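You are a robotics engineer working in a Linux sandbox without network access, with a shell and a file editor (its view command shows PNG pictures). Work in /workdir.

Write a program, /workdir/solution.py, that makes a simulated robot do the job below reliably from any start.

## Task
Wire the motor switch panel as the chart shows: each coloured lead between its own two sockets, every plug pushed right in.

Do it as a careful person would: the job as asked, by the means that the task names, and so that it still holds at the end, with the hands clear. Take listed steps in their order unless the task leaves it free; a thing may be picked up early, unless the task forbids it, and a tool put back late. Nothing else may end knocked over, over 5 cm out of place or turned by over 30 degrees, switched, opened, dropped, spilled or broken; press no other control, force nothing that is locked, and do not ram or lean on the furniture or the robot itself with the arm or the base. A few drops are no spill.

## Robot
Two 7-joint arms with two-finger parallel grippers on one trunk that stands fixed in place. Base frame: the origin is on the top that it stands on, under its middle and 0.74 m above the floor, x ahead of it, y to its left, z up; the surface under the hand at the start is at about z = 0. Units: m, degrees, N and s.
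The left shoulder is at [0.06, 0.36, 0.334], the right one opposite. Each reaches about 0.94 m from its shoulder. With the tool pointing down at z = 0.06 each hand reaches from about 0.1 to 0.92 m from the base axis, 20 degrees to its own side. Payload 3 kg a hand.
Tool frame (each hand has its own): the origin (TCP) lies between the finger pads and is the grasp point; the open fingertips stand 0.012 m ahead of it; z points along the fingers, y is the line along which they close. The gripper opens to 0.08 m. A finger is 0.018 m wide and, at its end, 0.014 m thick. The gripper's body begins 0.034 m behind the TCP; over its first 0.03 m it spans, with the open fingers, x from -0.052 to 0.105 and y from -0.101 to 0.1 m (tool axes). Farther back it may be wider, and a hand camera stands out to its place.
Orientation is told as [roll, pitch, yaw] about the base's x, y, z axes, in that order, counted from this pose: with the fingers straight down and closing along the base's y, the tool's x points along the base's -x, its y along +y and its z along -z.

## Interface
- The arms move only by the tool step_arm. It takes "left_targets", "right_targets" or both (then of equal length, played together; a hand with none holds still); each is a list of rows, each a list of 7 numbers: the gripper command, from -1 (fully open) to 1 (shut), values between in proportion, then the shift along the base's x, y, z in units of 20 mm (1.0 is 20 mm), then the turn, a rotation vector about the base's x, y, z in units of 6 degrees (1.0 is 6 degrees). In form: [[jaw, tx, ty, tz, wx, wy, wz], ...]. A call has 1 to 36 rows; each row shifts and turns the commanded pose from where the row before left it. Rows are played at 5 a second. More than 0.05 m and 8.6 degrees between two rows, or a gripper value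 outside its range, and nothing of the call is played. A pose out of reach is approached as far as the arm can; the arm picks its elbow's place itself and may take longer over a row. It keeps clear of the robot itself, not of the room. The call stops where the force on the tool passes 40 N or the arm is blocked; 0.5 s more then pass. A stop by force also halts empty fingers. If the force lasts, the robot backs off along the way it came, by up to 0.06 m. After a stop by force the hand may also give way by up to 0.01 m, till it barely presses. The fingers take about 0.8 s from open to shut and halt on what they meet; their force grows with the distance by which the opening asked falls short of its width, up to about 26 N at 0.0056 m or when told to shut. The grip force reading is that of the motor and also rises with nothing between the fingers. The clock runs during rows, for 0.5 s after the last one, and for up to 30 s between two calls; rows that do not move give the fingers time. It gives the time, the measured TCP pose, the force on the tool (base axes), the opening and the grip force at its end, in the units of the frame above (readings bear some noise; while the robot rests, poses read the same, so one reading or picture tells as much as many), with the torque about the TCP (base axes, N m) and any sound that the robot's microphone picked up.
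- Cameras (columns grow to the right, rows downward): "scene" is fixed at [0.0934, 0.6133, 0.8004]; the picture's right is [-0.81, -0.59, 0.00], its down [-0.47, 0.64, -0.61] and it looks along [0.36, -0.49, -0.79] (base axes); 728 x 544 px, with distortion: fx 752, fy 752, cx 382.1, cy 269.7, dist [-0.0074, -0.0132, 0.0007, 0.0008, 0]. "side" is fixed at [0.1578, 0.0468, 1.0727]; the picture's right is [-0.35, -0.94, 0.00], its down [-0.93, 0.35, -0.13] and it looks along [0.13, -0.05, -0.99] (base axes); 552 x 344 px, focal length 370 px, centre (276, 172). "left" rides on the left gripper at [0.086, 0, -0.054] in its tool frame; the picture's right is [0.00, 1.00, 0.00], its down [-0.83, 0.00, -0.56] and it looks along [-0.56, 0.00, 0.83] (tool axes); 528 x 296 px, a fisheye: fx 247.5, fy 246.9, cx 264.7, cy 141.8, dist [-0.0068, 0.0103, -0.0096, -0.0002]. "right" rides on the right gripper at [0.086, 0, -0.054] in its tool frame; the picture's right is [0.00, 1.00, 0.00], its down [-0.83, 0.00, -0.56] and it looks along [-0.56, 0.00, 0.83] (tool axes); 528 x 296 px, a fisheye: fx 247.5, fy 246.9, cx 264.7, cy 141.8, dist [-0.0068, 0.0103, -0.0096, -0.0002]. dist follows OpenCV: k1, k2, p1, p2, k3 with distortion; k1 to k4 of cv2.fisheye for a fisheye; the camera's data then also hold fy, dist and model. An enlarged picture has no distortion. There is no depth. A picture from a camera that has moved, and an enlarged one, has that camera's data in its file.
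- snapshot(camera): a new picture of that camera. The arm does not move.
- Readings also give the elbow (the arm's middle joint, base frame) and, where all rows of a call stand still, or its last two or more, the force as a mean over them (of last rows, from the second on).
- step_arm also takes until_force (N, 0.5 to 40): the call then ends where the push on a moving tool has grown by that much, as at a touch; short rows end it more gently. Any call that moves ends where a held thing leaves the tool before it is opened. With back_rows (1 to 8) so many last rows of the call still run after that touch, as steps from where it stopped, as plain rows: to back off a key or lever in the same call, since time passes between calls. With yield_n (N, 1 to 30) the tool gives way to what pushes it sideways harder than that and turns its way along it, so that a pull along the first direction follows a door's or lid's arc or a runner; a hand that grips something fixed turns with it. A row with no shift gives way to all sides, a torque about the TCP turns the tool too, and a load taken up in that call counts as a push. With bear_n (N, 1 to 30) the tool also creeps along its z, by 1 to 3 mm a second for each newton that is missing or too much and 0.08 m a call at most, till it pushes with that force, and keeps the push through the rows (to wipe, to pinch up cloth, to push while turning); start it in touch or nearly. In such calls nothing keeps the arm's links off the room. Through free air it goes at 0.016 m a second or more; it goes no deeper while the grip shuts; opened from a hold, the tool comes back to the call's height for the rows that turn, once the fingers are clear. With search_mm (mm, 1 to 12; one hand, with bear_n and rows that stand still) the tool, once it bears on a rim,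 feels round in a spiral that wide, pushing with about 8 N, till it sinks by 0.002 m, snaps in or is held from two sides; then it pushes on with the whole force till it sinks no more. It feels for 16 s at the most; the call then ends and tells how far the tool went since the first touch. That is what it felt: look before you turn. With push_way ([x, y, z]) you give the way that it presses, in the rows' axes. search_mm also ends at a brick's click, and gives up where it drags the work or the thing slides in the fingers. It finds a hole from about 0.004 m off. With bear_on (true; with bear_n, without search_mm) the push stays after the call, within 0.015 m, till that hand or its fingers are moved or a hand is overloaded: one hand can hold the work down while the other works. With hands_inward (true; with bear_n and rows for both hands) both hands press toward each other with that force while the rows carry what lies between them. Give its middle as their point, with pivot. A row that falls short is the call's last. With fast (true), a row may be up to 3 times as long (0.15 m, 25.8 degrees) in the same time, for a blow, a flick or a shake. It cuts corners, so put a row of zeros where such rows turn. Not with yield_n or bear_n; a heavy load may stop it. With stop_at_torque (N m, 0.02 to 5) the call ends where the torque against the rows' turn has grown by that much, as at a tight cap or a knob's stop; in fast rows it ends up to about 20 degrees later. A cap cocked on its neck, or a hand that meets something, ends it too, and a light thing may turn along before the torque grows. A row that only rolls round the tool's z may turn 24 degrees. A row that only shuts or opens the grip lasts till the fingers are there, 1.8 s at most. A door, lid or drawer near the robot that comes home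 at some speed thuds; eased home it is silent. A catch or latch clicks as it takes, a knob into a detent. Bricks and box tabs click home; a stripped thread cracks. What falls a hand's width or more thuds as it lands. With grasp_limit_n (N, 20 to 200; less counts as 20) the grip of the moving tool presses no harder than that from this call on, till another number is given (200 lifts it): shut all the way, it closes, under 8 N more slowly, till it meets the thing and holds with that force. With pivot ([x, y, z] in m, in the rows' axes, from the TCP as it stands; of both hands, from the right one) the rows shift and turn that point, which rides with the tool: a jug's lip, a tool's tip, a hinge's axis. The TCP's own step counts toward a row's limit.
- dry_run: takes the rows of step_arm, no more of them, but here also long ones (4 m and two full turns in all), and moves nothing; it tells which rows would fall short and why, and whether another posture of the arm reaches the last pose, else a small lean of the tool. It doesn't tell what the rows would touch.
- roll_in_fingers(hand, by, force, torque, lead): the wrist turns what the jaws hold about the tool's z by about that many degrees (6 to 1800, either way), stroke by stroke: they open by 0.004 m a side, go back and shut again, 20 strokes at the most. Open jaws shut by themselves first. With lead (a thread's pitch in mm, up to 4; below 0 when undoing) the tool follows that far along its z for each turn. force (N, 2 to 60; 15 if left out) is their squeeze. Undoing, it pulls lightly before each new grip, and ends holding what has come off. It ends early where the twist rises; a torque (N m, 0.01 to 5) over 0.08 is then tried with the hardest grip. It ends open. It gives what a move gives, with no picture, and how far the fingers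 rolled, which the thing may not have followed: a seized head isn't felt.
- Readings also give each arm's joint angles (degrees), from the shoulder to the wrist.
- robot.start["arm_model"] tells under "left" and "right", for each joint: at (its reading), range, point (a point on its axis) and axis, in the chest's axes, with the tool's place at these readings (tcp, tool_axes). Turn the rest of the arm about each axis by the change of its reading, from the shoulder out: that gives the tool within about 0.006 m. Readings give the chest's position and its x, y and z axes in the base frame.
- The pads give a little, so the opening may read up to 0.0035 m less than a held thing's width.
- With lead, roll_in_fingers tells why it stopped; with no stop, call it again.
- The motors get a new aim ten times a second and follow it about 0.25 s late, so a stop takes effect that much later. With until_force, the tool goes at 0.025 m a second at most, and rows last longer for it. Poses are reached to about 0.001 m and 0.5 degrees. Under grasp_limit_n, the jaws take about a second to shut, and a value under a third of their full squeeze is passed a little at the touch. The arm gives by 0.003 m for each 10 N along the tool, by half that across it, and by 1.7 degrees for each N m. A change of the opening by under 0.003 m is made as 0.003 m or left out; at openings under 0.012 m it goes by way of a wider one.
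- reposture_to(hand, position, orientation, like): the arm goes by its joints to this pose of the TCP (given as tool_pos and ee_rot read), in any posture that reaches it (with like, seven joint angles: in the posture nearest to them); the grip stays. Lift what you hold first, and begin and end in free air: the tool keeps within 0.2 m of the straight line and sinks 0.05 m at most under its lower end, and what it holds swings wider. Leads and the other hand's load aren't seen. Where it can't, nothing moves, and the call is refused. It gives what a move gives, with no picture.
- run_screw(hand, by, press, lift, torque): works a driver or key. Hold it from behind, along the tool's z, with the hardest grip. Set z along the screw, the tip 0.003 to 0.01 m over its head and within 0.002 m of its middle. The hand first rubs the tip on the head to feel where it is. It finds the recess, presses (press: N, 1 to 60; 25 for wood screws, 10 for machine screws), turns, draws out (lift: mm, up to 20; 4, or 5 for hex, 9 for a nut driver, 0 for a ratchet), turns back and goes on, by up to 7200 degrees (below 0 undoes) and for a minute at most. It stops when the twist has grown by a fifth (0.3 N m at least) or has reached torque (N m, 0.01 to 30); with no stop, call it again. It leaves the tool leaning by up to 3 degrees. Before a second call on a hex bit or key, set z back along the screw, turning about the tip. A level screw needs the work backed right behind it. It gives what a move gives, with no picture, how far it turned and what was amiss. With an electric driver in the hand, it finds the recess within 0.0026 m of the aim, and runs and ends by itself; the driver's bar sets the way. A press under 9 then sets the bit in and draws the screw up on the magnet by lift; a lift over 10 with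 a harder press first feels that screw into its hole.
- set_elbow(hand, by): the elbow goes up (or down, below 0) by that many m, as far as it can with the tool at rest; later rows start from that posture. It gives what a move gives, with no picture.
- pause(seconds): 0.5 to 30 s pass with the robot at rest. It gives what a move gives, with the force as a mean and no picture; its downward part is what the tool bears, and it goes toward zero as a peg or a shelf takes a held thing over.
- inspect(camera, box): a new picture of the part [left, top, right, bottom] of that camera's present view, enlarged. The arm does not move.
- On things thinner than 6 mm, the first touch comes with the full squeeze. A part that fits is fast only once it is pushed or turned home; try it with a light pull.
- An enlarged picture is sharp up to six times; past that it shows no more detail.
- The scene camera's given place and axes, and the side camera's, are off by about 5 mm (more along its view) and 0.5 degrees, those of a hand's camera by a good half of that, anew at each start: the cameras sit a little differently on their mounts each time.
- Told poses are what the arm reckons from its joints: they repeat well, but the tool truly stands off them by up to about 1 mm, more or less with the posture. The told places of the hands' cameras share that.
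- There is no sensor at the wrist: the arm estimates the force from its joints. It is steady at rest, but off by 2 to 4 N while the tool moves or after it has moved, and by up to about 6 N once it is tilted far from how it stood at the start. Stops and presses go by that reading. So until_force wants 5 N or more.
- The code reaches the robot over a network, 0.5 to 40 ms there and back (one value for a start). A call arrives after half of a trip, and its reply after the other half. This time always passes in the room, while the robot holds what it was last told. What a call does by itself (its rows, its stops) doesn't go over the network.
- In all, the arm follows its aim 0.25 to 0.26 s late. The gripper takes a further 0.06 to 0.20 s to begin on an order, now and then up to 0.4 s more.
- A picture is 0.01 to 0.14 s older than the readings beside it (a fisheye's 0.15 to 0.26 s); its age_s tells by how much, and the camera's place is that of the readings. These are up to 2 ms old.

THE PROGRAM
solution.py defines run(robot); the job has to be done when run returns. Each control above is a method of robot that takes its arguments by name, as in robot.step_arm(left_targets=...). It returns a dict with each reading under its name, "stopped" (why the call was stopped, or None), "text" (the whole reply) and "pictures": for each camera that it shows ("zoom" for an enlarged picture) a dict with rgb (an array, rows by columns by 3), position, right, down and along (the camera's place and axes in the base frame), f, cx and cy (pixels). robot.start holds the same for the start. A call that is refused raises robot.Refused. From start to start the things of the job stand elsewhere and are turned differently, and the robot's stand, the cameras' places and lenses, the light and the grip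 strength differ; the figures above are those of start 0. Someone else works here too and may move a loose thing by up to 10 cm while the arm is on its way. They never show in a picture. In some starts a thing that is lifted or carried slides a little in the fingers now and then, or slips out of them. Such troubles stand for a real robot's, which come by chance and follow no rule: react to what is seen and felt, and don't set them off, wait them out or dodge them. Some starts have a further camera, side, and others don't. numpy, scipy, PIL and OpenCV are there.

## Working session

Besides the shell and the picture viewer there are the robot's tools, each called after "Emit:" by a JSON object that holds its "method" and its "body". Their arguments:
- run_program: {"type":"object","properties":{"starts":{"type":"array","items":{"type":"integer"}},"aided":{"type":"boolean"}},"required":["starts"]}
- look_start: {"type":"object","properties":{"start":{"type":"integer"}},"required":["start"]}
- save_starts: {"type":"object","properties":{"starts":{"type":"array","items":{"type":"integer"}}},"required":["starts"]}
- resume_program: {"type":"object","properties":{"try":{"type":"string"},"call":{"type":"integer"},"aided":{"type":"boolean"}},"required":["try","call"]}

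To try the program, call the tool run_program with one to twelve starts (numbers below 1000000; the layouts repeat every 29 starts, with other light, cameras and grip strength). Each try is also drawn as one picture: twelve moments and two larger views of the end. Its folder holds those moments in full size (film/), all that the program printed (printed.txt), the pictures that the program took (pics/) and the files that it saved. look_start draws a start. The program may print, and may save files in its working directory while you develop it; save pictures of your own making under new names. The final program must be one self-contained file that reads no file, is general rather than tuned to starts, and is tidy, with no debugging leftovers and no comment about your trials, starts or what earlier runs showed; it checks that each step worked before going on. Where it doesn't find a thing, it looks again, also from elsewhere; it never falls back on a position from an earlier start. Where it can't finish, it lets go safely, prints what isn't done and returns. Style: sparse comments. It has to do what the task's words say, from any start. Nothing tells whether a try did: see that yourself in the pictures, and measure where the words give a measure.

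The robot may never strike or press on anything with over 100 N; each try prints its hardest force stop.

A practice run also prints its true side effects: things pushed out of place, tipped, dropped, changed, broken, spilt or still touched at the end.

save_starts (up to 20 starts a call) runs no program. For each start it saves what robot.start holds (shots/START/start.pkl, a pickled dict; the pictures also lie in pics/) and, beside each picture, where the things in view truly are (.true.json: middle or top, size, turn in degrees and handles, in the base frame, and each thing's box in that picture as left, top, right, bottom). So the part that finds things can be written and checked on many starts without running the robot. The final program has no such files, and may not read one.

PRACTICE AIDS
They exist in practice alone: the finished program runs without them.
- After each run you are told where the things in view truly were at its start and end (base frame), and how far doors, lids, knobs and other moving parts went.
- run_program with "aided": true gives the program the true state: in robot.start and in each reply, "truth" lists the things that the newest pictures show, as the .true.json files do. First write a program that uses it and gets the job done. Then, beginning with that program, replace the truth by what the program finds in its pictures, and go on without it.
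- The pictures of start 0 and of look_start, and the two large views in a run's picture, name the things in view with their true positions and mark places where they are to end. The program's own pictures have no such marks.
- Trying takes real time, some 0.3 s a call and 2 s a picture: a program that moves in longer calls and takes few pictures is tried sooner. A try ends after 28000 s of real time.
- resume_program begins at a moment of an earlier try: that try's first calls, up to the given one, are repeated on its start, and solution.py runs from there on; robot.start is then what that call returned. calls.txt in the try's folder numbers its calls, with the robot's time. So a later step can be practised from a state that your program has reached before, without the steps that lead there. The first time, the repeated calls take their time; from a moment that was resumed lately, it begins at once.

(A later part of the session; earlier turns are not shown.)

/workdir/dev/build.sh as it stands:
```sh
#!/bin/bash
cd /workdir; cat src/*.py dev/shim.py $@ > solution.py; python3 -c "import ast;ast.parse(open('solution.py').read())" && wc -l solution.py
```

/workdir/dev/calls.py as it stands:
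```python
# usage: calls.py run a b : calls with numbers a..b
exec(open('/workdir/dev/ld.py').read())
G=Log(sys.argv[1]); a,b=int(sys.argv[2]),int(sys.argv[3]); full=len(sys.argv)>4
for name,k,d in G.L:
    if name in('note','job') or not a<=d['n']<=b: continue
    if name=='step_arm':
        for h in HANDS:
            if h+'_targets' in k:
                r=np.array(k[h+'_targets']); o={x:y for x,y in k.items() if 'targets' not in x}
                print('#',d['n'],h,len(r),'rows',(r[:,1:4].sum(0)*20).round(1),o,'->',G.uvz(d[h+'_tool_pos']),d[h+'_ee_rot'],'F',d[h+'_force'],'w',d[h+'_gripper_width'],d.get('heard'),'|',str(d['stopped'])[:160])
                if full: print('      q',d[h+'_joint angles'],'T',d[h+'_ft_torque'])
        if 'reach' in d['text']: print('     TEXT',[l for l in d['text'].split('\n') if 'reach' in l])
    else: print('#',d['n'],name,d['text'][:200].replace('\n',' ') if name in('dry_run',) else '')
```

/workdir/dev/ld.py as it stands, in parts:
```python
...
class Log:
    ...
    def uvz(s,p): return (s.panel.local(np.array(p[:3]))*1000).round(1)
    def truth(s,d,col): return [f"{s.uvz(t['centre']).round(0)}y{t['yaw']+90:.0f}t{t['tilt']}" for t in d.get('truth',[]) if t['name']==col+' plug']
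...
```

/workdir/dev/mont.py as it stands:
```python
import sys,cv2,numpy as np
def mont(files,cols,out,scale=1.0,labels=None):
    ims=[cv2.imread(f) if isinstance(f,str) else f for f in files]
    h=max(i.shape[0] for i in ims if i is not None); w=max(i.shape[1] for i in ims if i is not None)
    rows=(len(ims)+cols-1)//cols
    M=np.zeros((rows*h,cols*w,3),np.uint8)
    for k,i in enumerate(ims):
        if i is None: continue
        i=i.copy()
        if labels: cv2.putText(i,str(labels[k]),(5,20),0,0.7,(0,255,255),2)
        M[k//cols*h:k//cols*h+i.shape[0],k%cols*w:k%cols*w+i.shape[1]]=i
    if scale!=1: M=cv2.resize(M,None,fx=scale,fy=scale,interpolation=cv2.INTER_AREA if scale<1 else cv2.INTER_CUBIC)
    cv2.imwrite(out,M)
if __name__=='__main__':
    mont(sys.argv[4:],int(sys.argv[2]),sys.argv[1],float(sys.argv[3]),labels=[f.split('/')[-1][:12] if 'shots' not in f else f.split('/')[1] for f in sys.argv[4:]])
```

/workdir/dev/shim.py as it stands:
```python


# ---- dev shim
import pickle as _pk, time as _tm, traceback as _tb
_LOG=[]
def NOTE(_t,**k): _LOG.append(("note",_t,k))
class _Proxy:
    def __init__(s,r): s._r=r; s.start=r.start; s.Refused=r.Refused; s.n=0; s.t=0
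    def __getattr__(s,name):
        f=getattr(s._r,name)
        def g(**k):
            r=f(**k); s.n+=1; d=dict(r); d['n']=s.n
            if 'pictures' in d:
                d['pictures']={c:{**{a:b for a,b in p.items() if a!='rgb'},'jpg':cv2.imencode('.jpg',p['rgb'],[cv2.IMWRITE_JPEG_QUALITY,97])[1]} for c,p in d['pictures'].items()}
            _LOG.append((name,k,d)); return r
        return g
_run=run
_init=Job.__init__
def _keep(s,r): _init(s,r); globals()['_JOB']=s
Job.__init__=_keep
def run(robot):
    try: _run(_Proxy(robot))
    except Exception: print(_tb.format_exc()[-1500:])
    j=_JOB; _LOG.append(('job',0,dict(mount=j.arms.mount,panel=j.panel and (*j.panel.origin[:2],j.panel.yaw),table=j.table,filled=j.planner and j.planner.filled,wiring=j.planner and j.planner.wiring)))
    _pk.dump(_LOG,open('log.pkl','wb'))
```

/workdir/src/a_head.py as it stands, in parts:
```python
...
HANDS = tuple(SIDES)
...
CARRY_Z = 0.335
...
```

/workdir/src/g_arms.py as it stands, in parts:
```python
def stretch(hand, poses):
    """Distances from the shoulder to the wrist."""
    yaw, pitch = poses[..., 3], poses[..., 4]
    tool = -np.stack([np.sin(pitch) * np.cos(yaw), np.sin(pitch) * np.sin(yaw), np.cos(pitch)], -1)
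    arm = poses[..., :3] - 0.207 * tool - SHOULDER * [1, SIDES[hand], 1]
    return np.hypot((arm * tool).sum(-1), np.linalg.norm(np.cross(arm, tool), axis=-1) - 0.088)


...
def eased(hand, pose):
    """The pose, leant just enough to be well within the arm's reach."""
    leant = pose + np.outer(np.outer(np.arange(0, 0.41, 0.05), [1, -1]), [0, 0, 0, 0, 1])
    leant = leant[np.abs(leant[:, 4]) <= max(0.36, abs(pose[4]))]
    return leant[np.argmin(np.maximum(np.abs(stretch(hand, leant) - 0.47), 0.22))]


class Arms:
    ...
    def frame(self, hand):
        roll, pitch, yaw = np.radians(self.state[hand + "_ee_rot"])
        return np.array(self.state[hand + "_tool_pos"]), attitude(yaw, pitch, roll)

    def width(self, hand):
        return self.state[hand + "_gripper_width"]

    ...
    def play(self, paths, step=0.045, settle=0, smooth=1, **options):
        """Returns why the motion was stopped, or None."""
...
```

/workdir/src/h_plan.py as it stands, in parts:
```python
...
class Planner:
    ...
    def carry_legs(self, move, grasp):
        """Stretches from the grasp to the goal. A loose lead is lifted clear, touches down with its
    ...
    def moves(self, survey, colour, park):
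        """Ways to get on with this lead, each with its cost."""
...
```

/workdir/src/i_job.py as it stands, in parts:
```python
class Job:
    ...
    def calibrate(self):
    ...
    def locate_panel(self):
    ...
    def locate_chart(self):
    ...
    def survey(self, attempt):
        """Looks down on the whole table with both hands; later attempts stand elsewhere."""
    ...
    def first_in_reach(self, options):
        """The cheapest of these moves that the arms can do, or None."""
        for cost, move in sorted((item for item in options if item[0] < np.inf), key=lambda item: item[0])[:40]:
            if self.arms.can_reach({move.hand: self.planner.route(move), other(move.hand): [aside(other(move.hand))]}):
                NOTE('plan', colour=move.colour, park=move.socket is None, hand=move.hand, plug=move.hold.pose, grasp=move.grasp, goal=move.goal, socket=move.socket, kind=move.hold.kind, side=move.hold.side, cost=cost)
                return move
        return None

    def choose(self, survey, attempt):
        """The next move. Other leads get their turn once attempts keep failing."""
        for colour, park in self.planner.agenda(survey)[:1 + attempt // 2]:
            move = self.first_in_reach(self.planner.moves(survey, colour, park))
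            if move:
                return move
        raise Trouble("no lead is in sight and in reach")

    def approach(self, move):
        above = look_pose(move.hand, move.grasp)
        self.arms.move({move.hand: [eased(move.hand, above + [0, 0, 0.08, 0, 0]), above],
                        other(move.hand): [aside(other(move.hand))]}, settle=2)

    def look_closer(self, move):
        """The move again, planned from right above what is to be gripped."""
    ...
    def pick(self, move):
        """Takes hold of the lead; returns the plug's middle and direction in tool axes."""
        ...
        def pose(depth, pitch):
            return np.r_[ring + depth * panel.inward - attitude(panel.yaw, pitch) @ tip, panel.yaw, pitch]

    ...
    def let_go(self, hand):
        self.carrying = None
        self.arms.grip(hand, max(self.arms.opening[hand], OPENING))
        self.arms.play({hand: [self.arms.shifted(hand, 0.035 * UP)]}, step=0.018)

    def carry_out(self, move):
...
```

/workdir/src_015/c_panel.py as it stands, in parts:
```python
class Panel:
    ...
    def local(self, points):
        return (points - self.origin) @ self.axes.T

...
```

```bash
cd /workdir; for s in 19 27; do echo == $s; cat runs/019_start$s/out.txt | head -8; done; python3 dev/calls.py 019_start27 14 32 | cut -c1-260
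```

```text
== 19
0 V6 none hang ( -67,  22,106 y 128 t15) laid ( -42,  59,  6 y   7 t90) end ( -27,  68,  6 y  20 t90)
1 S1 none hang (  -0,  13,101 y 112 t13) laid ( -51,  13,  6 y -21 t90) end ( -25,  19,  6 y -11 t87)
2 S2 none hang ( -19, 102,121 y 108 t18) laid ( -48,   8,  6 y -27 t90) end ( -26,  14,  6 y -17 t90)
3 S3 none hang ( -31, -28,101 y 113 t21) laid ( -39,  95,  6 y  23 t90) end ( -35,  98,  6 y  34 t90)
4 V6 smooth hang ( -37,  33, 95 y 114 t 6) laid ( -43,  46,  6 y  -2 t90) end ( -28,  56,  6 y  10 t90)
5 S1 smooth hang ( -43,  32, 95 y 116 t 7) laid ( -40,  47,  6 y  -2 t90) end ( -26,  57,  6 y  10 t90)
6 S2 smooth hang ( -40, -12, 91 y 118 t18) laid ( -18,  44,  6 y  -4 t90) end ( -18,  44,  6 y  -4 t90)
7 S3 smooth hang ( -41, -21,  6 y  -4 t90) laid ( -18,  44,  6 y  -4 t90) end ( -18,  44,  6 y  -4 t90)
== 27
0 V6 none hang ( -68,  59,102 y 149 t13) laid ( -46,  32,  6 y -11 t90) end ( -25,  48,  6 y   4 t90)
1 S1 none hang ( -87,  55, 17 y 104 t52) laid ( -87,  54, 18 y 104 t50) end ( -34, 103,  6 y  30 t90)
2 S2 none hang (-158,  34,  9 y 176 t74) laid (-146,  30,  9 y-171 t74) end (-144,  85,  6 y  89 t90)
3 S3 none hang (-137,  79,  9 y 168 t74) laid (-125,  61,  9 y-178 t74) end (-115,  96,  6 y  74 t90)
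4 V6 smooth hang (-116,  79,  9 y 172 t74) laid (-119,  61,  9 y-177 t74) end (-105,  94,  6 y  68 t90)
5 S1 smooth hang (-109,  78,  9 y 171 t74) laid (-114,  60,  9 y-174 t74) end ( -14, 114,  6 y  32 t90)
6 S2 smooth hang (-172,  29,  9 y 178 t74) laid (-121,  57,  9 y-178 t74) end (-108,  95,  6 y  70 t90)
7 S3 smooth hang (-110,  82,  9 y 167 t74) laid (-111,  61,  9 y-177 t74) end ( -99,  94,  6 y  66 t90)
# 14 snapshot 
# 15 dry_run every row is in reach
# 16 right 4 rows [ 11.3   0.6 -42. ] {} -> [-86.5 232.9  63.1] [0.1, -14.3, -2.8] F [-1.2, 0.0, 1.2] w 0.0202 None | None
# 17 right 10 rows [ -0.5   0.1 -48.2] {'until_force': 10} -> [-87.4 233.9  14.9] [0.1, -14.3, -2.7] F [-0.6, -0.3, -0.5] w 0.0202 None | None
# 18 right 1 rows [0. 0. 0.] {} -> [-87.4 233.9  15.1] [0.1, -14.3, -2.7] F [-0.5, -0.3, 0.0] w 0.0106 None | None
# 19 right 32 rows [ 207.6 -682.5  320.2] {} -> [ 118.8 -448.8  335.3] [0.2, -14.5, 0.2] F [-1.6, -0.8, 1.9] w 0.0106 None | None
# 20 right 8 rows [10.  0.  0.] {} -> [ 129.  -448.8  335.5] [0.1, -14.4, 0.2] F [-1.1, -0.5, 0.3] w 0.0106 None | None
# 21 dry_run every row is in reach
# 22 right 18 rows [ -60.   -20.1 -288. ] {} -> [  69.3 -468.7   47.1] [0.0, -14.0, 0.1] F [-0.5, 0.2, -0.8] w 0.0106 None | None
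# 23 dry_run every row is in reach
# 24 right 3 rows [26.   0.1 13. ] {} -> [  94.9 -469.5   59.5] [0.2, -14.3, -0.1] F [-1.8, 0.3, 0.7] w 0.0106 None | None
# 25 dry_run every row is in reach
# 26 right 28 rows [ 34.   20.1 275. ] {} -> [  48.9 -469.   198.6] [0.3, -10.6, -0.1] F [-1.3, 0.2, -0.5] w 0.0106 None | None
     TEXT ['right hand out of reach, approached as far as the arm can: row 6 (row 6: joint 5, 6 at its end (1 is at the shoulder); short by 0.034 m and 1.0 degrees)']
# 27 dry_run every row is in reach
# 28 right 17 rows [  19.9   -0.9 -151.6] {} -> [  58.8 -466.5  205.1] [-0.4, -12.0, 0.0] F [-1.3, -0.1, -0.8] w 0.0106 None | None
     TEXT ['right hand out of reach, approached as far as the arm can: row 1 (row 1: joint 5, 6 at its end (1 is at the shoulder); short by 0.011 m and 0.0 degrees)']
# 29 dry_run every row is in reach
# 30 right 15 rows [  36.    -3.4 -145.1] {} -> [  95.4 -470.2   59. ] [0.1, -14.2, 0.4] F [-0.7, 0.4, 1.6] w 0.0106 None | None
# 31 dry_run every row is in reach
# 32 right 36 rows [ -6.1  57.1 275. ] {} -> [  48.4 -469.6  197.2] [0.1, -10.6, 0.1] F [-0.8, 0.3, -0.9] w 0.0106 None | None
     TEXT ['right hand out of reach, approached as far as the arm can: row 6 (row 6: joint 5, 6 at its end (1 is at the shoulder); short by 0.034 m and 1.0 degrees)']
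```

```bash
cd /workdir; python3 dev/calls.py 019_start19 28 45 | cut -c1-260; ls runs/019_start19 runs/019_start19/film
```

```text
# 28 right 17 rows [ -60.    20.1 -288. ] {} -> [  68.2 -440.5   46.3] [0.1, -14.4, -0.2] F [-0.6, -0.7, -0.5] w 0.01 None | None
# 29 dry_run every row is in reach
# 30 right 3 rows [26. -0. 13.] {} -> [  93.9 -440.5   60. ] [0.1, -14.4, -0.2] F [-0.6, -0.8, -0.8] w 0.01 None | None
# 31 dry_run every row is in reach
# 32 right 36 rows [ -6. -20. 275.] {} -> [  86.5 -460.1  334.4] [0.1, -14.4, -0.2] F [-0.5, -1.0, -0.3] w 0.01 None | None
# 33 right 2 rows [40.  -0.1  0. ] {} -> [ 127.4 -459.8  334.7] [0.1, -14.4, -0.2] F [-0.5, -0.6, 0.3] w 0.01 None | None
# 34 dry_run every row is in reach
# 35 right 21 rows [ -60.    20.1 -288. ] {} -> [  67.2 -439.7   46.9] [0.1, -14.4, -0.2] F [0.4, -1.2, 1.7] w 0.0097 None | None
# 36 dry_run every row is in reach
# 37 right 3 rows [26. -0. 13.] {} -> [  94.  -439.2   60.1] [0.1, -14.4, -0.2] F [-0.6, -0.3, -0.9] w 0.0097 None | None
# 38 dry_run every row is in reach
# 39 right 23 rows [ 34. -20. 275.] {} -> [ 127.6 -460.2  335.8] [0.1, -14.4, -0.2] F [-0.4, -0.5, -0.5] w 0.0097 None | None
# 40 dry_run every row is in reach
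# 41 right 20 rows [ -60.    20.1 -288. ] {} -> [  67.4 -439.2   47.3] [0.2, -14.1, -0.1] F [-0.3, -1.2, 1.0] w 0.0097 None | None
# 42 dry_run every row is in reach
# 43 right 3 rows [26. -0. 13.] {} -> [  93.5 -438.8   60.1] [0.0, -14.5, -0.1] F [0.2, -1.6, -0.4] w 0.0097 None | None
# 44 dry_run every row is in reach
# 45 right 36 rows [ 22. -20. 275.] {} -> [ 115.5 -459.2  335.3] [0.1, -14.2, -0.1] F [0.2, 0.3, 0.3] w 0.0097 None | None
runs/019_start19:
calls.txt
film
film.png
log.pkl
out.txt
pics
printed.txt
solution.py

runs/019_start19/film:
00_0s.png
01_21s.png
02_40s.png
03_58s.png
04_78s.png
05_97s.png
06_118s.png
07_156s.png
08_195s.png
09_237s.png
10_286s.png
11_340s.png
```

```bash
cd /workdir; cat > dev/tr.py <<'E'
# usage: tr.py run colour a b : truth of a colour's plugs at calls a..b
exec(open('/workdir/dev/ld.py').read())
G=Log(sys.argv[1]); a,b=int(sys.argv[3]),int(sys.argv[4])
for name,k,d in G.L:
    if name in('note','job') or not a<=d['n']<=b or name=='dry_run' and len(sys.argv)<6: continue
    h=[h for h in HANDS if h+'_targets' in k]
    print('#',d['n'],name,[(x,G.uvz(d[x+'_tool_pos']).tolist(),d[x+'_gripper_width'],d[x+'_gripper_force']) for x in h if x+'_tool_pos' in d],G.truth(d,sys.argv[2]),d.get('heard'),str(d.get('stopped'))[:100])
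E
cat runs/019_start19/printed.txt | head; python3 dev/tr.py 019_start19 $(head -1 runs/019_start19/printed.txt | cut -d' ' -f1) 48 80 | cut -c1-260; python3 - <<'E'
import pickle
s=pickle.load(open('/workdir/shots/0/start.pkl','rb'))
import pprint; pprint.pprint(s['arm_model']['right'],width=200)
E
```

```text
red right -1 0.06871468980507171 -0.44
# 48 step_arm [('right', [67.5, -439.1, 46.9], 0.0097, 39.1)] ['[  82. -439.   34.]y1t93', '[  73. -486.    6.]y2t90'] None None
# 50 step_arm [('right', [93.7, -439.1, 60.2], 0.0097, 38.8)] ['[ 108. -439.   47.]y1t93', '[  88. -496.    6.]y-10t90'] None None
# 52 step_arm [('right', [127.8, -459.4, 334.6], 0.0097, 39.4)] ['[ 142. -459.  321.]y1t93', '[  73. -472.   95.]y244t7'] None None
# 54 step_arm [('right', [67.5, -439.1, 47.0], 0.0097, 38.7)] ['[  82. -438.   34.]y1t93', '[  76. -487.    6.]y2t90'] None None
# 56 step_arm [('right', [93.3, -438.8, 59.5], 0.0097, 39.1)] ['[ 108. -438.   46.]y1t93', '[  90. -497.    6.]y-10t90'] None None
# 58 step_arm [('right', [127.5, -459.0, 334.7], 0.0097, 39.1)] ['[ 142. -459.  322.]y3t96', '[  52. -397.  102.]y242t29'] None None
# 59 step_arm [('right', [127.4, -459.0, 334.7], 0.0097, 39.2)] ['[ 142. -459.  322.]y3t96', '[  78. -431.   90.]y242t17'] None None
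# 61 step_arm [('right', [30.9, -439.4, 56.9], 0.0, 30.3)] ['[  74. -419.    6.]y4t90', '[  98. -484.    6.]y4t90'] None stopped in row 17 (right hand): the held thing left the tool; the commanded pose is now the measured
# 63 step_arm [('right', [94.8, -439.5, 59.5], 0.0, 30.4)] ['[  74. -419.    6.]y4t90', '[  98. -484.    6.]y4t90'] None None
# 65 step_arm [('right', [128.6, -459.7, 334.6], 0.0, 30.3)] ['[  74. -419.    6.]y4t90', '[  98. -484.    6.]y4t90'] None None
# 67 step_arm [('right', [68.3, -439.3, 47.2], 0.0, 31.1)] ['[  74. -419.    6.]y4t90', '[  98. -484.    6.]y4t90'] None None
# 69 step_arm [('right', [94.6, -439.7, 60.3], 0.0, 30.4)] ['[  74. -419.    6.]y4t90', '[  98. -484.    6.]y4t90'] None None
# 71 step_arm [('right', [128.8, -460.1, 334.9], 0.0, 30.0)] ['[  74. -419.    6.]y4t90', '[  98. -484.    6.]y4t90'] None None
# 73 step_arm [('right', [68.8, -439.5, 46.8], 0.0, 30.0)] ['[  74. -419.    6.]y4t90', '[  98. -484.    6.]y4t90'] None None
# 75 step_arm [('right', [94.8, -439.4, 59.6], 0.0, 31.0)] ['[  74. -419.    6.]y4t90', '[  98. -484.    6.]y4t90'] None None
# 77 step_arm [('right', [88.7, -458.3, 335.0], 0.0, 30.5)] ['[  74. -419.    6.]y4t90', '[  98. -484.    6.]y4t90'] None None
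# 78 step_arm [('right', [127.6, -458.6, 334.9], 0.0, 30.3)] ['[  74. -419.    6.]y4t90', '[  98. -484.    6.]y4t90'] None None
# 80 step_arm [('right', [67.2, -438.9, 46.4], 0.0, 30.3)] ['[  74. -419.    6.]y4t90', '[  98. -484.    6.]y4t90'] None None
{'at': [15.45, 10.85, 5.29, 99.79, -1.07, 69.35, 20.94],
 'axis': [[0.0, 0.0, 1.0], [-0.2664, 0.9639, 0.0], [0.1815, 0.0502, 0.9821], [-0.3525, 0.9356, 0.0174], [0.8738, 0.3357, -0.3518], [-0.3587, 0.9335, -0.0001], [0.0008, 0.0002, -1.0]],
 'point': [[0.06, -0.36, 0.0], [0.06, -0.36, 0.0], [0.1174, -0.3441, 0.3104], [0.1931, -0.3153, 0.2949], [0.5563, -0.1774, 0.237], [0.5563, -0.1774, 0.237], [0.6385, -0.1458, 0.1301]],
 'range': [[-164.0, 164.0], [-99.0, 99.0], [-164.0, 164.0], [6.0, 174.0], [-164.0, 164.0], [-33.0, 179.0], [-209.0, 119.0]],
 'slides': [False, False, False, False, False, False, False],
 'tcp': [0.6386, -0.1458, 0.0301],
 'tool_axes': [[-1.0, -0.0014, -0.0008], [-0.0014, 1.0, 0.0002], [0.0008, 0.0002, -1.0]]}
```

```bash
cd /workdir; for s in 0 4; do echo == $s $(head -1 runs/019_start$s/printed.txt); cat runs/019_start$s/out.txt | sort -k3,3 -k2,2; done; python3 dev/lay.py 017_start4 017_start8 017_start19 017_start26 017_start27 | cut -c1-170
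```

```text
== 0 yellow right 1 -0.0512853101949283 -0.6200000000000001
1 S1 none hang ( -26,  17, 86 y 157 t 9) laid ( -54,  87,  6 y  14 t90) end ( -51,  93,  6 y  29 t90)
17 S1 none hang (  19,   3, 95 y 137 t25) laid ( -38,  77,  6 y   3 t90) end ( -35,  82,  6 y  15 t90)
9 S1 none hang ( -75,  16, 91 y 145 t 4) laid ( -35,  36,  6 y -18 t90) end ( -23,  46,  6 y  -4 t90)
10 S2 none hang (  19, -21, 91 y 149 t23) laid (-120, 133,  6 y  57 t90) end (-121, 134,  6 y  72 t90)
18 S2 none hang (   6,   5, 79 y 142 t17) laid ( -25,  88,  6 y   5 t90) end ( -22,  92,  6 y  13 t90)
2 S2 none hang ( -77,  48, 98 y 142 t11) laid ( -38,  36,  6 y -14 t90) end ( -25,  49,  6 y   2 t90)
11 S3 none hang ( -66,  32, 90 y 142 t 6) laid ( -40,  34,  6 y -21 t90) end ( -25,  47,  6 y  -3 t90)
19 S3 none hang ( -33,  60, 83 y 137 t14) laid ( -25,  26,  6 y -30 t90) end (  -8,  34,  6 y -21 t90)
3 S3 none hang ( -25, -21, 91 y 148 t13) laid ( -52,  84,  6 y  13 t90) end ( -49,  92,  6 y  28 t90)
0 V6 none hang ( -69,  56,103 y 147 t13) laid ( -47,  35,  6 y -10 t90) end ( -26,  49,  6 y   6 t90)
16 V6 none hang ( -13, -16, 88 y 145 t15) laid ( -43,  77,  6 y   4 t90) end ( -39,  84,  6 y  18 t90)
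8 V6 none hang (   8,  -7, 92 y 140 t21) laid ( -86, 113,  6 y  36 t90) end ( -94, 126,  6 y  57 t90)
13 S1 smooth hang ( -41,  35, 88 y 139 t 9) laid ( -46,  39,  6 y -14 t90) end ( -31,  54,  6 y   4 t90)
21 S1 smooth hang ( -32,  38, 73 y 138 t 8) laid ( -22,  42,  6 y -18 t90) end (  -9,  50,  6 y -12 t90)
5 S1 smooth hang (  -3,  57, 99 y 132 t23) laid ( -53,  74,  6 y   9 t90) end ( -48,  83,  6 y  25 t90)
14 S2 smooth hang ( -47,  35, 87 y 140 t 8) laid ( -45,  41,  6 y -14 t90) end ( -30,  55,  6 y   4 t90)
22 S2 smooth hang ( -20,  28, 71 y 138 t 8) laid ( -21,  40,  6 y -23 t90) end (  -3,  47,  6 y -13 t90)
6 S2 smooth hang ( -39,  37, 88 y 139 t10) laid ( -42,  36,  6 y -16 t90) end ( -27,  49,  6 y   1 t90)
15 S3 smooth hang ( -42,  37, 89 y 138 t 9) laid ( -48,  41,  6 y -13 t90) end ( -32,  57,  6 y   7 t90)
23 S3 smooth hang ( -22,  42, 70 y 137 t 9) laid (  -8,  49,  6 y -17 t90) end (   1,  53,  6 y -13 t90)
7 S3 smooth hang ( -56,  16, 88 y 143 t 3) laid ( -42,  46,  6 y  -7 t90) end ( -33,  64,  6 y  11 t90)
12 V6 smooth hang ( -40,  34, 88 y 139 t 9) laid ( -49,  41,  6 y -10 t90) end ( -34,  56,  6 y   7 t90)
20 V6 smooth hang ( -20,  32, 73 y 138 t 9) laid ( -26,  39,  6 y -19 t90) end ( -10,  48,  6 y -12 t90)
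4 V6 smooth hang ( -49,  42, 93 y 139 t10) laid ( -48,  33,  6 y -13 t90) end ( -31,  48,  6 y   6 t90)
== 4 red left -1 0.06871468980507167 0.5300000000000001
1 S1 none hang ( -14, 101,124 y 132 t30) laid ( -47,  34,  6 y  -8 t90) end ( -43,  37,  6 y  -6 t90)
17 S1 none hang ( -14,  78,113 y 132 t26) laid ( -53,  35,  6 y  -6 t90) end ( -46,  41,  6 y  -0 t90)
9 S1 none hang ( -72,  59,111 y 142 t15) laid ( -42,  26,  6 y -14 t90) end ( -40,  28,  6 y -13 t90)
10 S2 none hang ( -50,  13,101 y 143 t 5) laid ( -45,  39,  6 y  -9 t90) end ( -41,  43,  6 y  -3 t90)
18 S2 none hang ( -22,  56,104 y 135 t18) laid ( -45,  48,  6 y  -6 t90) end ( -43,  49,  6 y  -5 t90)
2 S2 none hang ( -49,  -7,102 y 153 t 7) laid ( -50,  61,  6 y   5 t90) end ( -47,  63,  6 y  10 t90)
11 S3 none hang ( -20,  35,100 y 143 t14) laid ( -65,  76,  6 y  17 t90) end ( -64,  79,  6 y  22 t90)
19 S3 none hang (  -5,   5, 97 y 144 t16) laid ( -46,  56,  6 y  -3 t90) end ( -44,  59,  6 y   3 t90)
3 S3 none hang ( -80,  29,105 y 153 t 7) laid ( -44,  39,  6 y  -9 t90) end ( -40,  42,  6 y  -5 t90)
0 V6 none hang ( -68,  60,111 y 144 t14) laid ( -48,  29,  6 y -11 t90) end ( -39,  35,  6 y  -6 t90)
16 V6 none hang ( -67,  48,104 y 141 t11) laid ( -46,  22,  6 y -15 t90) end ( -40,  27,  6 y -13 t90)
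8 V6 none hang ( -11,  65,109 y 135 t23) laid ( -56,  46,  6 y   1 t90) end ( -51,  53,  6 y   7 t90)
13 S1 smooth hang ( -40,  28, 98 y 140 t 9) laid ( -46,  40,  6 y  -7 t90) end ( -42,  44,  6 y  -3 t90)
21 S1 smooth hang ( -48,  31, 96 y 141 t 7) laid ( -46,  29,  6 y -14 t90) end ( -43,  31,  6 y -12 t90)
5 S1 smooth hang ( -47,  39,101 y 145 t10) laid ( -48,  50,  6 y  -3 t90) end ( -43,  55,  6 y   5 t90)
14 S2 smooth hang ( -20,  22, 96 y 143 t12) laid ( -48,  91,  6 y  16 t90) end ( -49,  94,  6 y  19 t90)
22 S2 smooth hang ( -44,  31, 96 y 141 t 8) laid ( -48,  36,  6 y  -9 t90) end ( -42,  43,  6 y  -3 t90)
6 S2 smooth hang ( -46,  37,101 y 145 t10) laid ( -48,  51,  6 y  -3 t90) end ( -44,  55,  6 y   4 t90)
15 S3 smooth hang ( -46,  33, 99 y 140 t 8) laid ( -51,  40,  6 y  -5 t90) end ( -48,  44,  6 y  -2 t90)
23 S3 smooth hang ( -42,  35, 93 y 141 t 9) laid ( -44,  39,  6 y -12 t90) end ( -39,  44,  6 y  -7 t90)
7 S3 smooth hang ( -19,  43,101 y 144 t16) laid ( -48,  65,  6 y   5 t90) end ( -47,  68,  6 y   9 t90)
12 V6 smooth hang ( -43,  36,100 y 139 t10) laid ( -49,  38,  6 y  -7 t90) end ( -44,  44,  6 y  -0 t90)
20 V6 smooth hang ( -44,  28, 96 y 141 t 7) laid ( -55,  36,  6 y  -6 t90) end ( -50,  42,  6 y  -1 t90)
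4 V6 smooth hang ( -51,  33,101 y 146 t 8) laid ( -52,  47,  6 y  -2 t90) end ( -46,  53,  6 y   5 t90)
4 13 red plug None side -1 p 0.0 u 11.0 hang (  -1,  30,106 y 134 t 9) laid (  -4,  47,  6 y   4 t90) end (  -2,  55,  6 y  11 t90)
4 29 yel plug None side -1 p 0.0 u 11.0 hang (   4,  75,107 y 143 t20) laid (  -2,  43,  6 y  -1 t90) end (  -1,  44,  6 y   1 t90)
4 45 gre plug None side 1 p -0.13 u 70.0 hang (  67,  46,101 y 141 t13) laid (  58,  46,  6 y   1 t90) end (  59,  46,  6 y   2 t90)
4 98 yel plug 6 side 1 p 0.0 u -45.0 hang ( -72,  31, 97 y 160 t 9) laid ( -44,  52,  8 y   1 t77) end ( -33,  61,  7 y   7 t83)
4 137 whi plug 4 side 1 p 0.0 u -45.0 hang None laid None end None
4 177 bla plug 8 side -1 p 0.0 u -45.0 hang ( -65,  25, 99 y 150 t 6) laid ( -59,  58,  6 y  12 t90) end ( -43,  74,  6 y  26 t90)
4 216 red plug 0 side 1 p 0.0 u -45.0 hang ( -67,  38,103 y 153 t11) laid ( -49,  54,  6 y  -1 t86) end (  -7,  98,  6 y  15 t88)
4 256 gre plug 11 side -1 p -0.25 u -47.0 hang ( -27,  56, 96 y 148 t21) laid ( -50,  27,  6 y -15 t88) end ( -25,  48,  6 y  -8 t88)
8 13 yel plug None side 1 p 0.0 u -49.0 hang ( -71,   3, 92 y 164 t 2) laid ( -86,  95,  6 y  32 t90) end ( -85,  95,  6 y  32 t90)
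8 29 gre plug None side 1 p -0.13 u 70.0 hang (  71,  28, 98 y 150 t10) laid (  61,  54,  6 y   2 t90) end (  61,  54,  6 y   3 t90)
8 82 yel plug 6 side 1 p 0.0 u -45.0 hang ( -57,  85,109 y 148 t22) laid ( -56,  59,  6 y   6 t89) end ( -57,  75,  6 y  29 t89)
8 98 yel seat 6 side 1 p 0.0 u -45.0 hang ( -70,  32, 95 y 157 t 6) laid ( -47,  52,  6 y   1 t89) end ( -43,  68,  6 y  16 t88)
8 140 whi plug 4 side 1 p -0.25 u -50.0 hang None laid None end None
8 179 red plug 0 side 1 p -0.13 u -46.0 hang ( -89,  45,106 y 150 t11) laid ( -62,  56,  6 y   9 t90) end ( -47,  76,  6 y  26 t90)
8 220 bla cabl None side -1 p 0.0 u -109.0 hang ( -63,  58,172 y -97 t16) laid ( -24,  65,  6 y-173 t90) end ( -16,  65,  6 y-172 t90)
8 236 bla plug 8 side -1 p 0.0 u -45.0 hang ( -82,  57,109 y -31 t15) laid ( -53,  63,  6 y-168 t90) end ( -37,  80,  6 y-153 t90)
8 277 gre plug 11 side -1 p -0.25 u -47.0 hang ( -46,  43, 95 y 158 t17) laid ( -50,  54,  6 y  -2 t86) end (  -6,  90,  6 y  11 t86)
8 294 gre seat 11 side -1 p -0.25 u -47.0 hang ( -71,  40, 95 y 163 t10) laid (-215,  93,  6 y 101 t87) end (-211,  95,  6 y 116 t88)
8 314 gre seat 11 side -1 p -0.25 u -47.0 hang ( -22,  19, 89 y 170 t21) laid ( -63,  70,  6 y   7 t87) end ( -44,  96,  6 y  24 t86)
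19 13 red plug None side -1 p -0.13 u 70.0 hang (  97,  28,104 y 120 t10) laid (  44,  92,  6 y  36 t90) end (  46,  93,  6 y  38 t90)
19 28 yel plug None side 1 p 0.0 u -49.0 hang ( -70,   8, 96 y 159 t 3) laid ( -58,  64,  6 y   6 t90) end ( -56,  64,  6 y   6 t90)
19 43 gre plug None side -1 p 0.0 u -49.0 hang ( -67,  38,101 y 146 t 9) laid ( -64,  54,  6 y   8 t90) end ( -63,  64,  6 y  15 t90)
19 97 yel plug 6 side 1 p 0.0 u -45.0 hang ( -52,  50, 99 y 153 t12) laid ( -48,  64,  6 y   4 t89) end ( -48,  82,  6 y  24 t88)
19 136 whi plug 4 side 1 p 0.0 u -45.0 hang None laid None end None
19 185 whi plug 4 side 1 p 0.0 u -45.0 hang None laid None end None
19 225 bla plug 8 side -1 p 0.0 u -45.0 hang ( -77,  34,100 y 162 t 8) laid ( -56,  56,  6 y   8 t90) end ( -41,  74,  6 y  22 t90)
19 264 red plug 0 side 1 p 0.0 u -45.0 hang ( -67,  18,105 y-178 t24) laid ( -71,  50,  6 y   3 t90) end ( -66,  68,  6 y  23 t90)
19 305 gre plug 11 side -1 p -0.25 u -47.0 hang ( -66, -50,106 y 172 t15) laid (-119, 102,  6 y  51 t90) end (-117, 111,  6 y  67 t90)
26 13 red plug None side 1 p 0.0 u -49.0 hang ( -66,  39,105 y 147 t10) laid ( -58,  43,  6 y  -1 t90) end ( -58,  43,  6 y   0 t90)
26 147 bla plug None side -1 p -0.13 u 10.0 hang (  10,  36, 99 y 144 t11) laid (  -1,  52,  6 y   5 t90) end (   0,  52,  6 y   5 t90)
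26 162 bla plug None side -1 p 0.0 u 71.0 hang (  88,  72,105 y 150 t21) laid (  54,  81,  6 y  15 t90) end (  54,  81,  6 y  16 t90)
26 177 bla plug None side 1 p 0.0 u 71.0 hang (  34,  14,100 y 161 t10) laid (  51,  65,  7 y   6 t82) end (  55,  65,  7 y   9 t85)
26 192 bla plug None side 1 p 0.0 u 11.0 hang (  -7,  33, 99 y 163 t13) laid ( -94, 131,  7 y  70 t83) end ( -92, 130,  7 y  72 t85)
26 324 gre cabl None side 1 p 0.2 u 73.0 hang (  94,  21,108 y  90 t 7) laid (  99,  19,  6 y -19 t90) end ( 108,  21,  6 y -20 t90)
26 349 yel plug None side 1 p 0.0 u -49.0 hang ( -75,  71,106 y 142 t18) laid ( -64,  30,  7 y  -4 t83) end ( -63,  31,  7 y  -2 t83)
26 403 yel plug 6 side 1 p 0.0 u -45.0 hang ( -88,  18,101 y 164 t 5) laid ( -66,  80,  6 y  17 t88) end ( -74,  98,  6 y  40 t88)
26 442 whi plug 4 side 1 p 0.0 u -45.0 hang None laid None end None
26 481 bla plug 10 side 1 p -0.25 u -47.0 hang ( -67,  28, 99 y 158 t12) laid (-135, 126,  7 y  60 t84) end (-131, 128,  7 y  75 t84)
26 520 red plug 0 side 1 p 0.0 u -45.0 hang ( -79,  65,111 y 145 t14) laid ( -65,  59,  6 y  14 t90) end ( -50,  80,  6 y  27 t90)
26 641 gre plug 11 side -1 p -0.25 u -47.0 hang ( -97,   8,104 y 160 t 8) laid ( -73,  76,  6 y  15 t90) end ( -69,  84,  6 y  32 t90)
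27 13 yel plug None side 1 p 0.0 u 71.0 hang (  58,  40, 99 y 147 t 9) laid (  59,  53,  6 y   5 t90) end (  59,  53,  6 y   6 t90)
27 29 gre plug None side 1 p 0.0 u 71.0 hang (  58,  38,102 y 143 t10) laid (  56,  52,  6 y   7 t90) end (  58,  59,  6 y  12 t90)
27 84 yel plug 6 side 1 p 0.0 u -45.0 hang ( -25,  -2, 95 y 160 t14) laid ( -47,  34,  6 y -12 t88) end ( -38,  58,  6 y  11 t88)
27 124 whi plug 4 side 1 p 0.0 u -45.0 hang None laid None end None
27 163 red plug 0 side 1 p -0.13 u -46.0 hang ( -62,  36, 97 y 149 t 9) laid ( -58,  55,  6 y   8 t90) end ( -40,  73,  6 y  23 t90)
27 222 bla plug 8 side -1 p -0.13 u -46.0 hang ( -29,  56, 99 y 148 t18) laid ( -70,  75,  6 y  20 t90) end ( -62,  88,  6 y  37 t90)
27 261 gre plug None side 1 p 0.0 u 71.0 hang (  77,  41,100 y 147 t13) laid (  60,  56,  6 y   4 t90) end (  60,  56,  6 y   5 t90)
27 276 gre plug 9 side -1 p -0.25 u -47.0 hang ( -52,  40,100 y 159 t18) laid ( -59,  37,  8 y   5 t77) end ( -42,  54,  8 y  18 t76)
27 292 gre seat 11 side -1 p -0.25 u -47.0 hang ( -64,  43, 94 y 175 t15) laid (-158, 129,  7 y  75 t83) end (-155, 129,  7 y  87 t84)
27 312 gre seat 11 side -1 p -0.25 u -47.0 hang ( -53,  11, 89 y-177 t14) laid (-165, 127,  7 y  76 t83) end (-161, 127,  7 y  90 t84)
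27 394 gre seat 11 side -1 p -0.25 u -47.0 hang ( -46,  12, 90 y-179 t17) laid (-230, 106,  7 y 110 t84) end (-222, 104,  7 y 124 t84)
```

```bash
cd /workdir; cat > dev/after.py <<'E'
# usage: after.py run colour : truth of the plugs at each plan note
exec(open('/workdir/dev/ld.py').read())
G=Log(sys.argv[1]); prev=None; last=None; seen=None
for name,k,d in G.L:
    if name in('note','job'):
        if k=='plan' and d['colour']==sys.argv[2] and prev!=(d['colour'],d['socket'],d['side']): print('  plan',last['n'],d['socket'],d['kind'],d['side'],d['grasp'][4])
        if k=='plan': prev=(d['colour'],d['socket'],d['side'])
        continue
    last=d
    if name=='snapshot':
        t=G.truth(d,sys.argv[2])
        if len(t)==2 and t!=seen: print('#',d['n'],t); seen=t; prev=None
E
python3 dev/after.py 017_start27 green | head -40; python3 dev/after.py 017_start26 black;  python3 dev/after.py 017_start4 red; python3 dev/after.py 017_start4 yellow
```

```text
# 2 ['[-74. 191.   6.]y12t90', '[-74. 162.   6.]y19t90']
  plan 28 None plug 1 0.0
# 43 ['[  58. -441.    6.]y12t90', '[  79. -502.    6.]y6t88']
  plan 260 None plug 1 0.0
# 273 ['[  60. -564.    6.]y5t90', '[  79. -621.    7.]y5t85']
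  plan 275 9 plug -1 -0.25
# 293 ['[ -10. -158.   50.]y0t91', '[ -42. -213.    8.]y-18t76']
  plan 296 11 seated -1 -0.25
# 313 ['[ -10. -260.   50.]y0t91', '[-155. -390.    7.]y-87t84']
  plan 335 11 seated -1 -0.25
# 352 ['[ -10. -260.   50.]y0t91', '[-161. -388.    7.]y-90t84']
  plan 423 11 seated -1 -0.25
# 440 ['[ -10. -260.   50.]y0t90', '[-222. -365.    7.]y236t84']
  plan 486 9 plug -1 -0.25
  plan 507 9 plug 1 -0.25
  plan 555 9 plug -1 -0.25
  plan 767 None plug 1 -0.3
# 2 ['[ -47. -306.    6.]y20t90', '[ -31. -350.    6.]y20t90']
  plan 146 None plug -1 0.0
# 159 ['[  20. -410.    6.]y-8t87', '[   0. -462.    6.]y-5t90']
  plan 161 None plug -1 0.0
# 174 ['[  80. -470.    7.]y-2t84', '[  54. -551.    6.]y-16t90']
  plan 176 None plug 1 0.0
# 189 ['[  55. -495.    7.]y9t85', '[  78. -562.    6.]y5t90']
  plan 191 None plug 1 0.0
# 204 ['[ -92. -490.    7.]y72t85', '[  20. -620.    7.]y2t87']
# 362 ['[ -90. -490.    6.]y74t90', '[  20. -620.    7.]y4t86']
# 420 ['[ -99. -498.    7.]y71t85', '[  19. -620.    7.]y5t87']
  plan 480 10 plug 1 -0.25
# 498 ['[-131.  -96.    7.]y75t84', '[ -10. -223.   50.]y0t90']
  plan 500 8 plug -1 0.0
# 517 ['[ -10. -121.   50.]y0t89', '[ -10. -223.   50.]y0t90']
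# 677 ['[ -10. -121.   50.]y0t90', '[ -10. -223.   50.]y0t90']
# 2 ['[-150.  -38.    6.]y4t88', '[-148.  -84.    6.]y5t89']
  plan 12 None plug -1 0.0
# 26 ['[  19. -558.    6.]y-7t88', '[  -2. -615.    6.]y-11t90']
  plan 215 0 plug 1 0.0
# 234 ['[ -7. 359.   6.]y15t88', '[ -9. 262.  50.]y0t91']
  plan 236 None plug -1 -0.42
  plan 239 2 plug -1 -0.25
# 253 ['[ -9. 160.  50.]y-1t90', '[ -9. 262.  50.]y0t90']
# 2 ['[-130.  265.    6.]y-12t90', '[-139.  220.    6.]y-12t90']
  plan 28 None plug -1 0.0
# 42 ['[  19. -409.    7.]y-8t87', '[  -1. -454.    6.]y-1t90']
  plan 97 6 plug 1 0.0
# 115 ['[-33.  16.   7.]y7t83', '[ -9. -44.  50.]y0t91']
  plan 117 5 plug -1 -0.25
# 134 ['[-9. 20. 50.]y0t90', '[ -9. -44.  50.]y0t91']
```

```bash
cd /workdir
cat > dev/x6.py <<'E'
# (du, dv, z, yaw) folded to side +
VARIANTS={'V6':[(0,.02,.26,0),(-.053,.02,.19,0),(-.079,.01,.125,0),(-.105,0,.06,0)],
 'S3':[(0,.02,.225,0),(-.05,.02,.165,0),(-.085,.01,.11,0),(-.11,0,.06,0)],
 'L1':[(0,0,.26,0),(-.04,.04,.19,0),(-.079,.04,.125,0),(-.105,0,.06,0)],
 'L3':[(0,.03,.26,0),(-.053,-.01,.19,0),(-.079,-.015,.125,0),(-.105,0,.06,0)],
 'Y-':[(0,0,.26,-.6),(-.053,0,.19,-.5),(-.079,0,.125,-.25),(-.105,0,.06,0)],
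 'Y+':[(0,.04,.26,.6),(-.053,.04,.19,.5),(-.079,.02,.125,.25),(-.105,0,.06,0)],
 'Yl':[(0,.02,.26,0),(-.053,.02,.19,-.3),(-.079,.01,.125,-.5),(-.105,0,.06,-.4)],
 'Ym':[(0,.02,.26,0),(-.053,.02,.19,.3),(-.079,.01,.125,.5),(-.105,0,.06,.4)]}
def _run(robot):
    F=open('out.txt','w')
    j=Job(robot); a=j.arms; j.calibrate(); j.locate_panel(); j.locate_chart(); P=j.panel
    globals()['STANCES']=((-0.13,0,0),); globals()['strain']=lambda hand,path,f=strain: f(hand,path)+30*max(0,np.max(stretch(hand,np.array(path)))-0.6)+30*max(0,0.45-stretch(hand,np.array(path[-1])))
    move=j.choose(j.survey(0),0); j.carry_out(move); col=move.colour; s0=move.hold.side
    def again(s): return j.first_in_reach(o for o in j.planner.moves(j.survey(0),col,True) if o[1].hold.side==s and o[1].hold.kind=='plug')
    j.carry_out(again(s0)); move=again(-s0)
    hand=move.hand; j.approach(move); move=j.look_closer(move); j.pick(move); s=move.hold.side
    u1,v1,_=P.local(move.goal[:3]); land=u1+0.05; print(move.colour,hand,s,u1,v1)
    def at(u,v,z,yaw=0): return eased(hand,P.pose(u,v,z,-0.13)+[0,0,0,yaw*s,0])
    def B():
        r=robot.dry_run(**{hand+'_targets':[[1,0,0,0,0,0,0]]}); T=[t for t in r.get('truth',[]) if t['name']==move.colour+' plug']
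        if len(T)<2: return '?'
        t=max(T,key=lambda t:np.linalg.norm(np.array(t['centre'])-a.frame(hand)[0])); p=P.local(np.array(t['centre']))*1000
        return f"({p[0]-u1*1000-47:4.0f},{(p[1]-v1*1000)*s:4.0f},{p[2]:3.0f} y{((t['yaw']+90+180)%360-180)*s:4.0f} t{t['tilt']:2})"
    a.move({hand:j.planner.carry_legs(move,a.aim[hand])[0]},step=0.04,smooth=5,settle=7)
    for k in range(25):
        name=list(VARIANTS)[max(k-1,0)%8]; V=VARIANTS[name]
        if k: a.play({hand:[at(u1,v1,.13),at(land,v1+s*V[0][1],CARRY_Z,V[0][3])]},step=0.035,settle=8,smooth=5)
        if a.width(hand)<0.005: print('lost',file=F); break
        h=B()
        path=[at(land+du,v1+s*dv,z,yaw) for du,dv,z,yaw in V]+[P.pose(u1,v1,.047,-.13)]
        if k==0:
            for p0,p1 in zip([a.aim[hand]]+path,path):
                for f in (1/3,2/3,1): a.play({hand:[p0+f*(p1-p0)]},step=0.025); print('   ',(P.local(a.aim[hand][:3])*1000-[u1*1000+47,v1*1000,0]).round(),B(),file=F)
        else: a.play({hand:path},step=0.025,settle=1)
        laid=B()
        a.play({hand:[P.pose(u1+.026,v1,.06,-.13)]},step=0.012); print(k,name,'hang',h,'laid',laid,'end',B(),file=F,flush=True)
    a.play({hand:[P.pose(u1,v1,.02,-.13)]},step=0.01); j.let_go(hand)
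E
bash dev/build.sh dev/x6.py
```

```text
1335 solution.py
```

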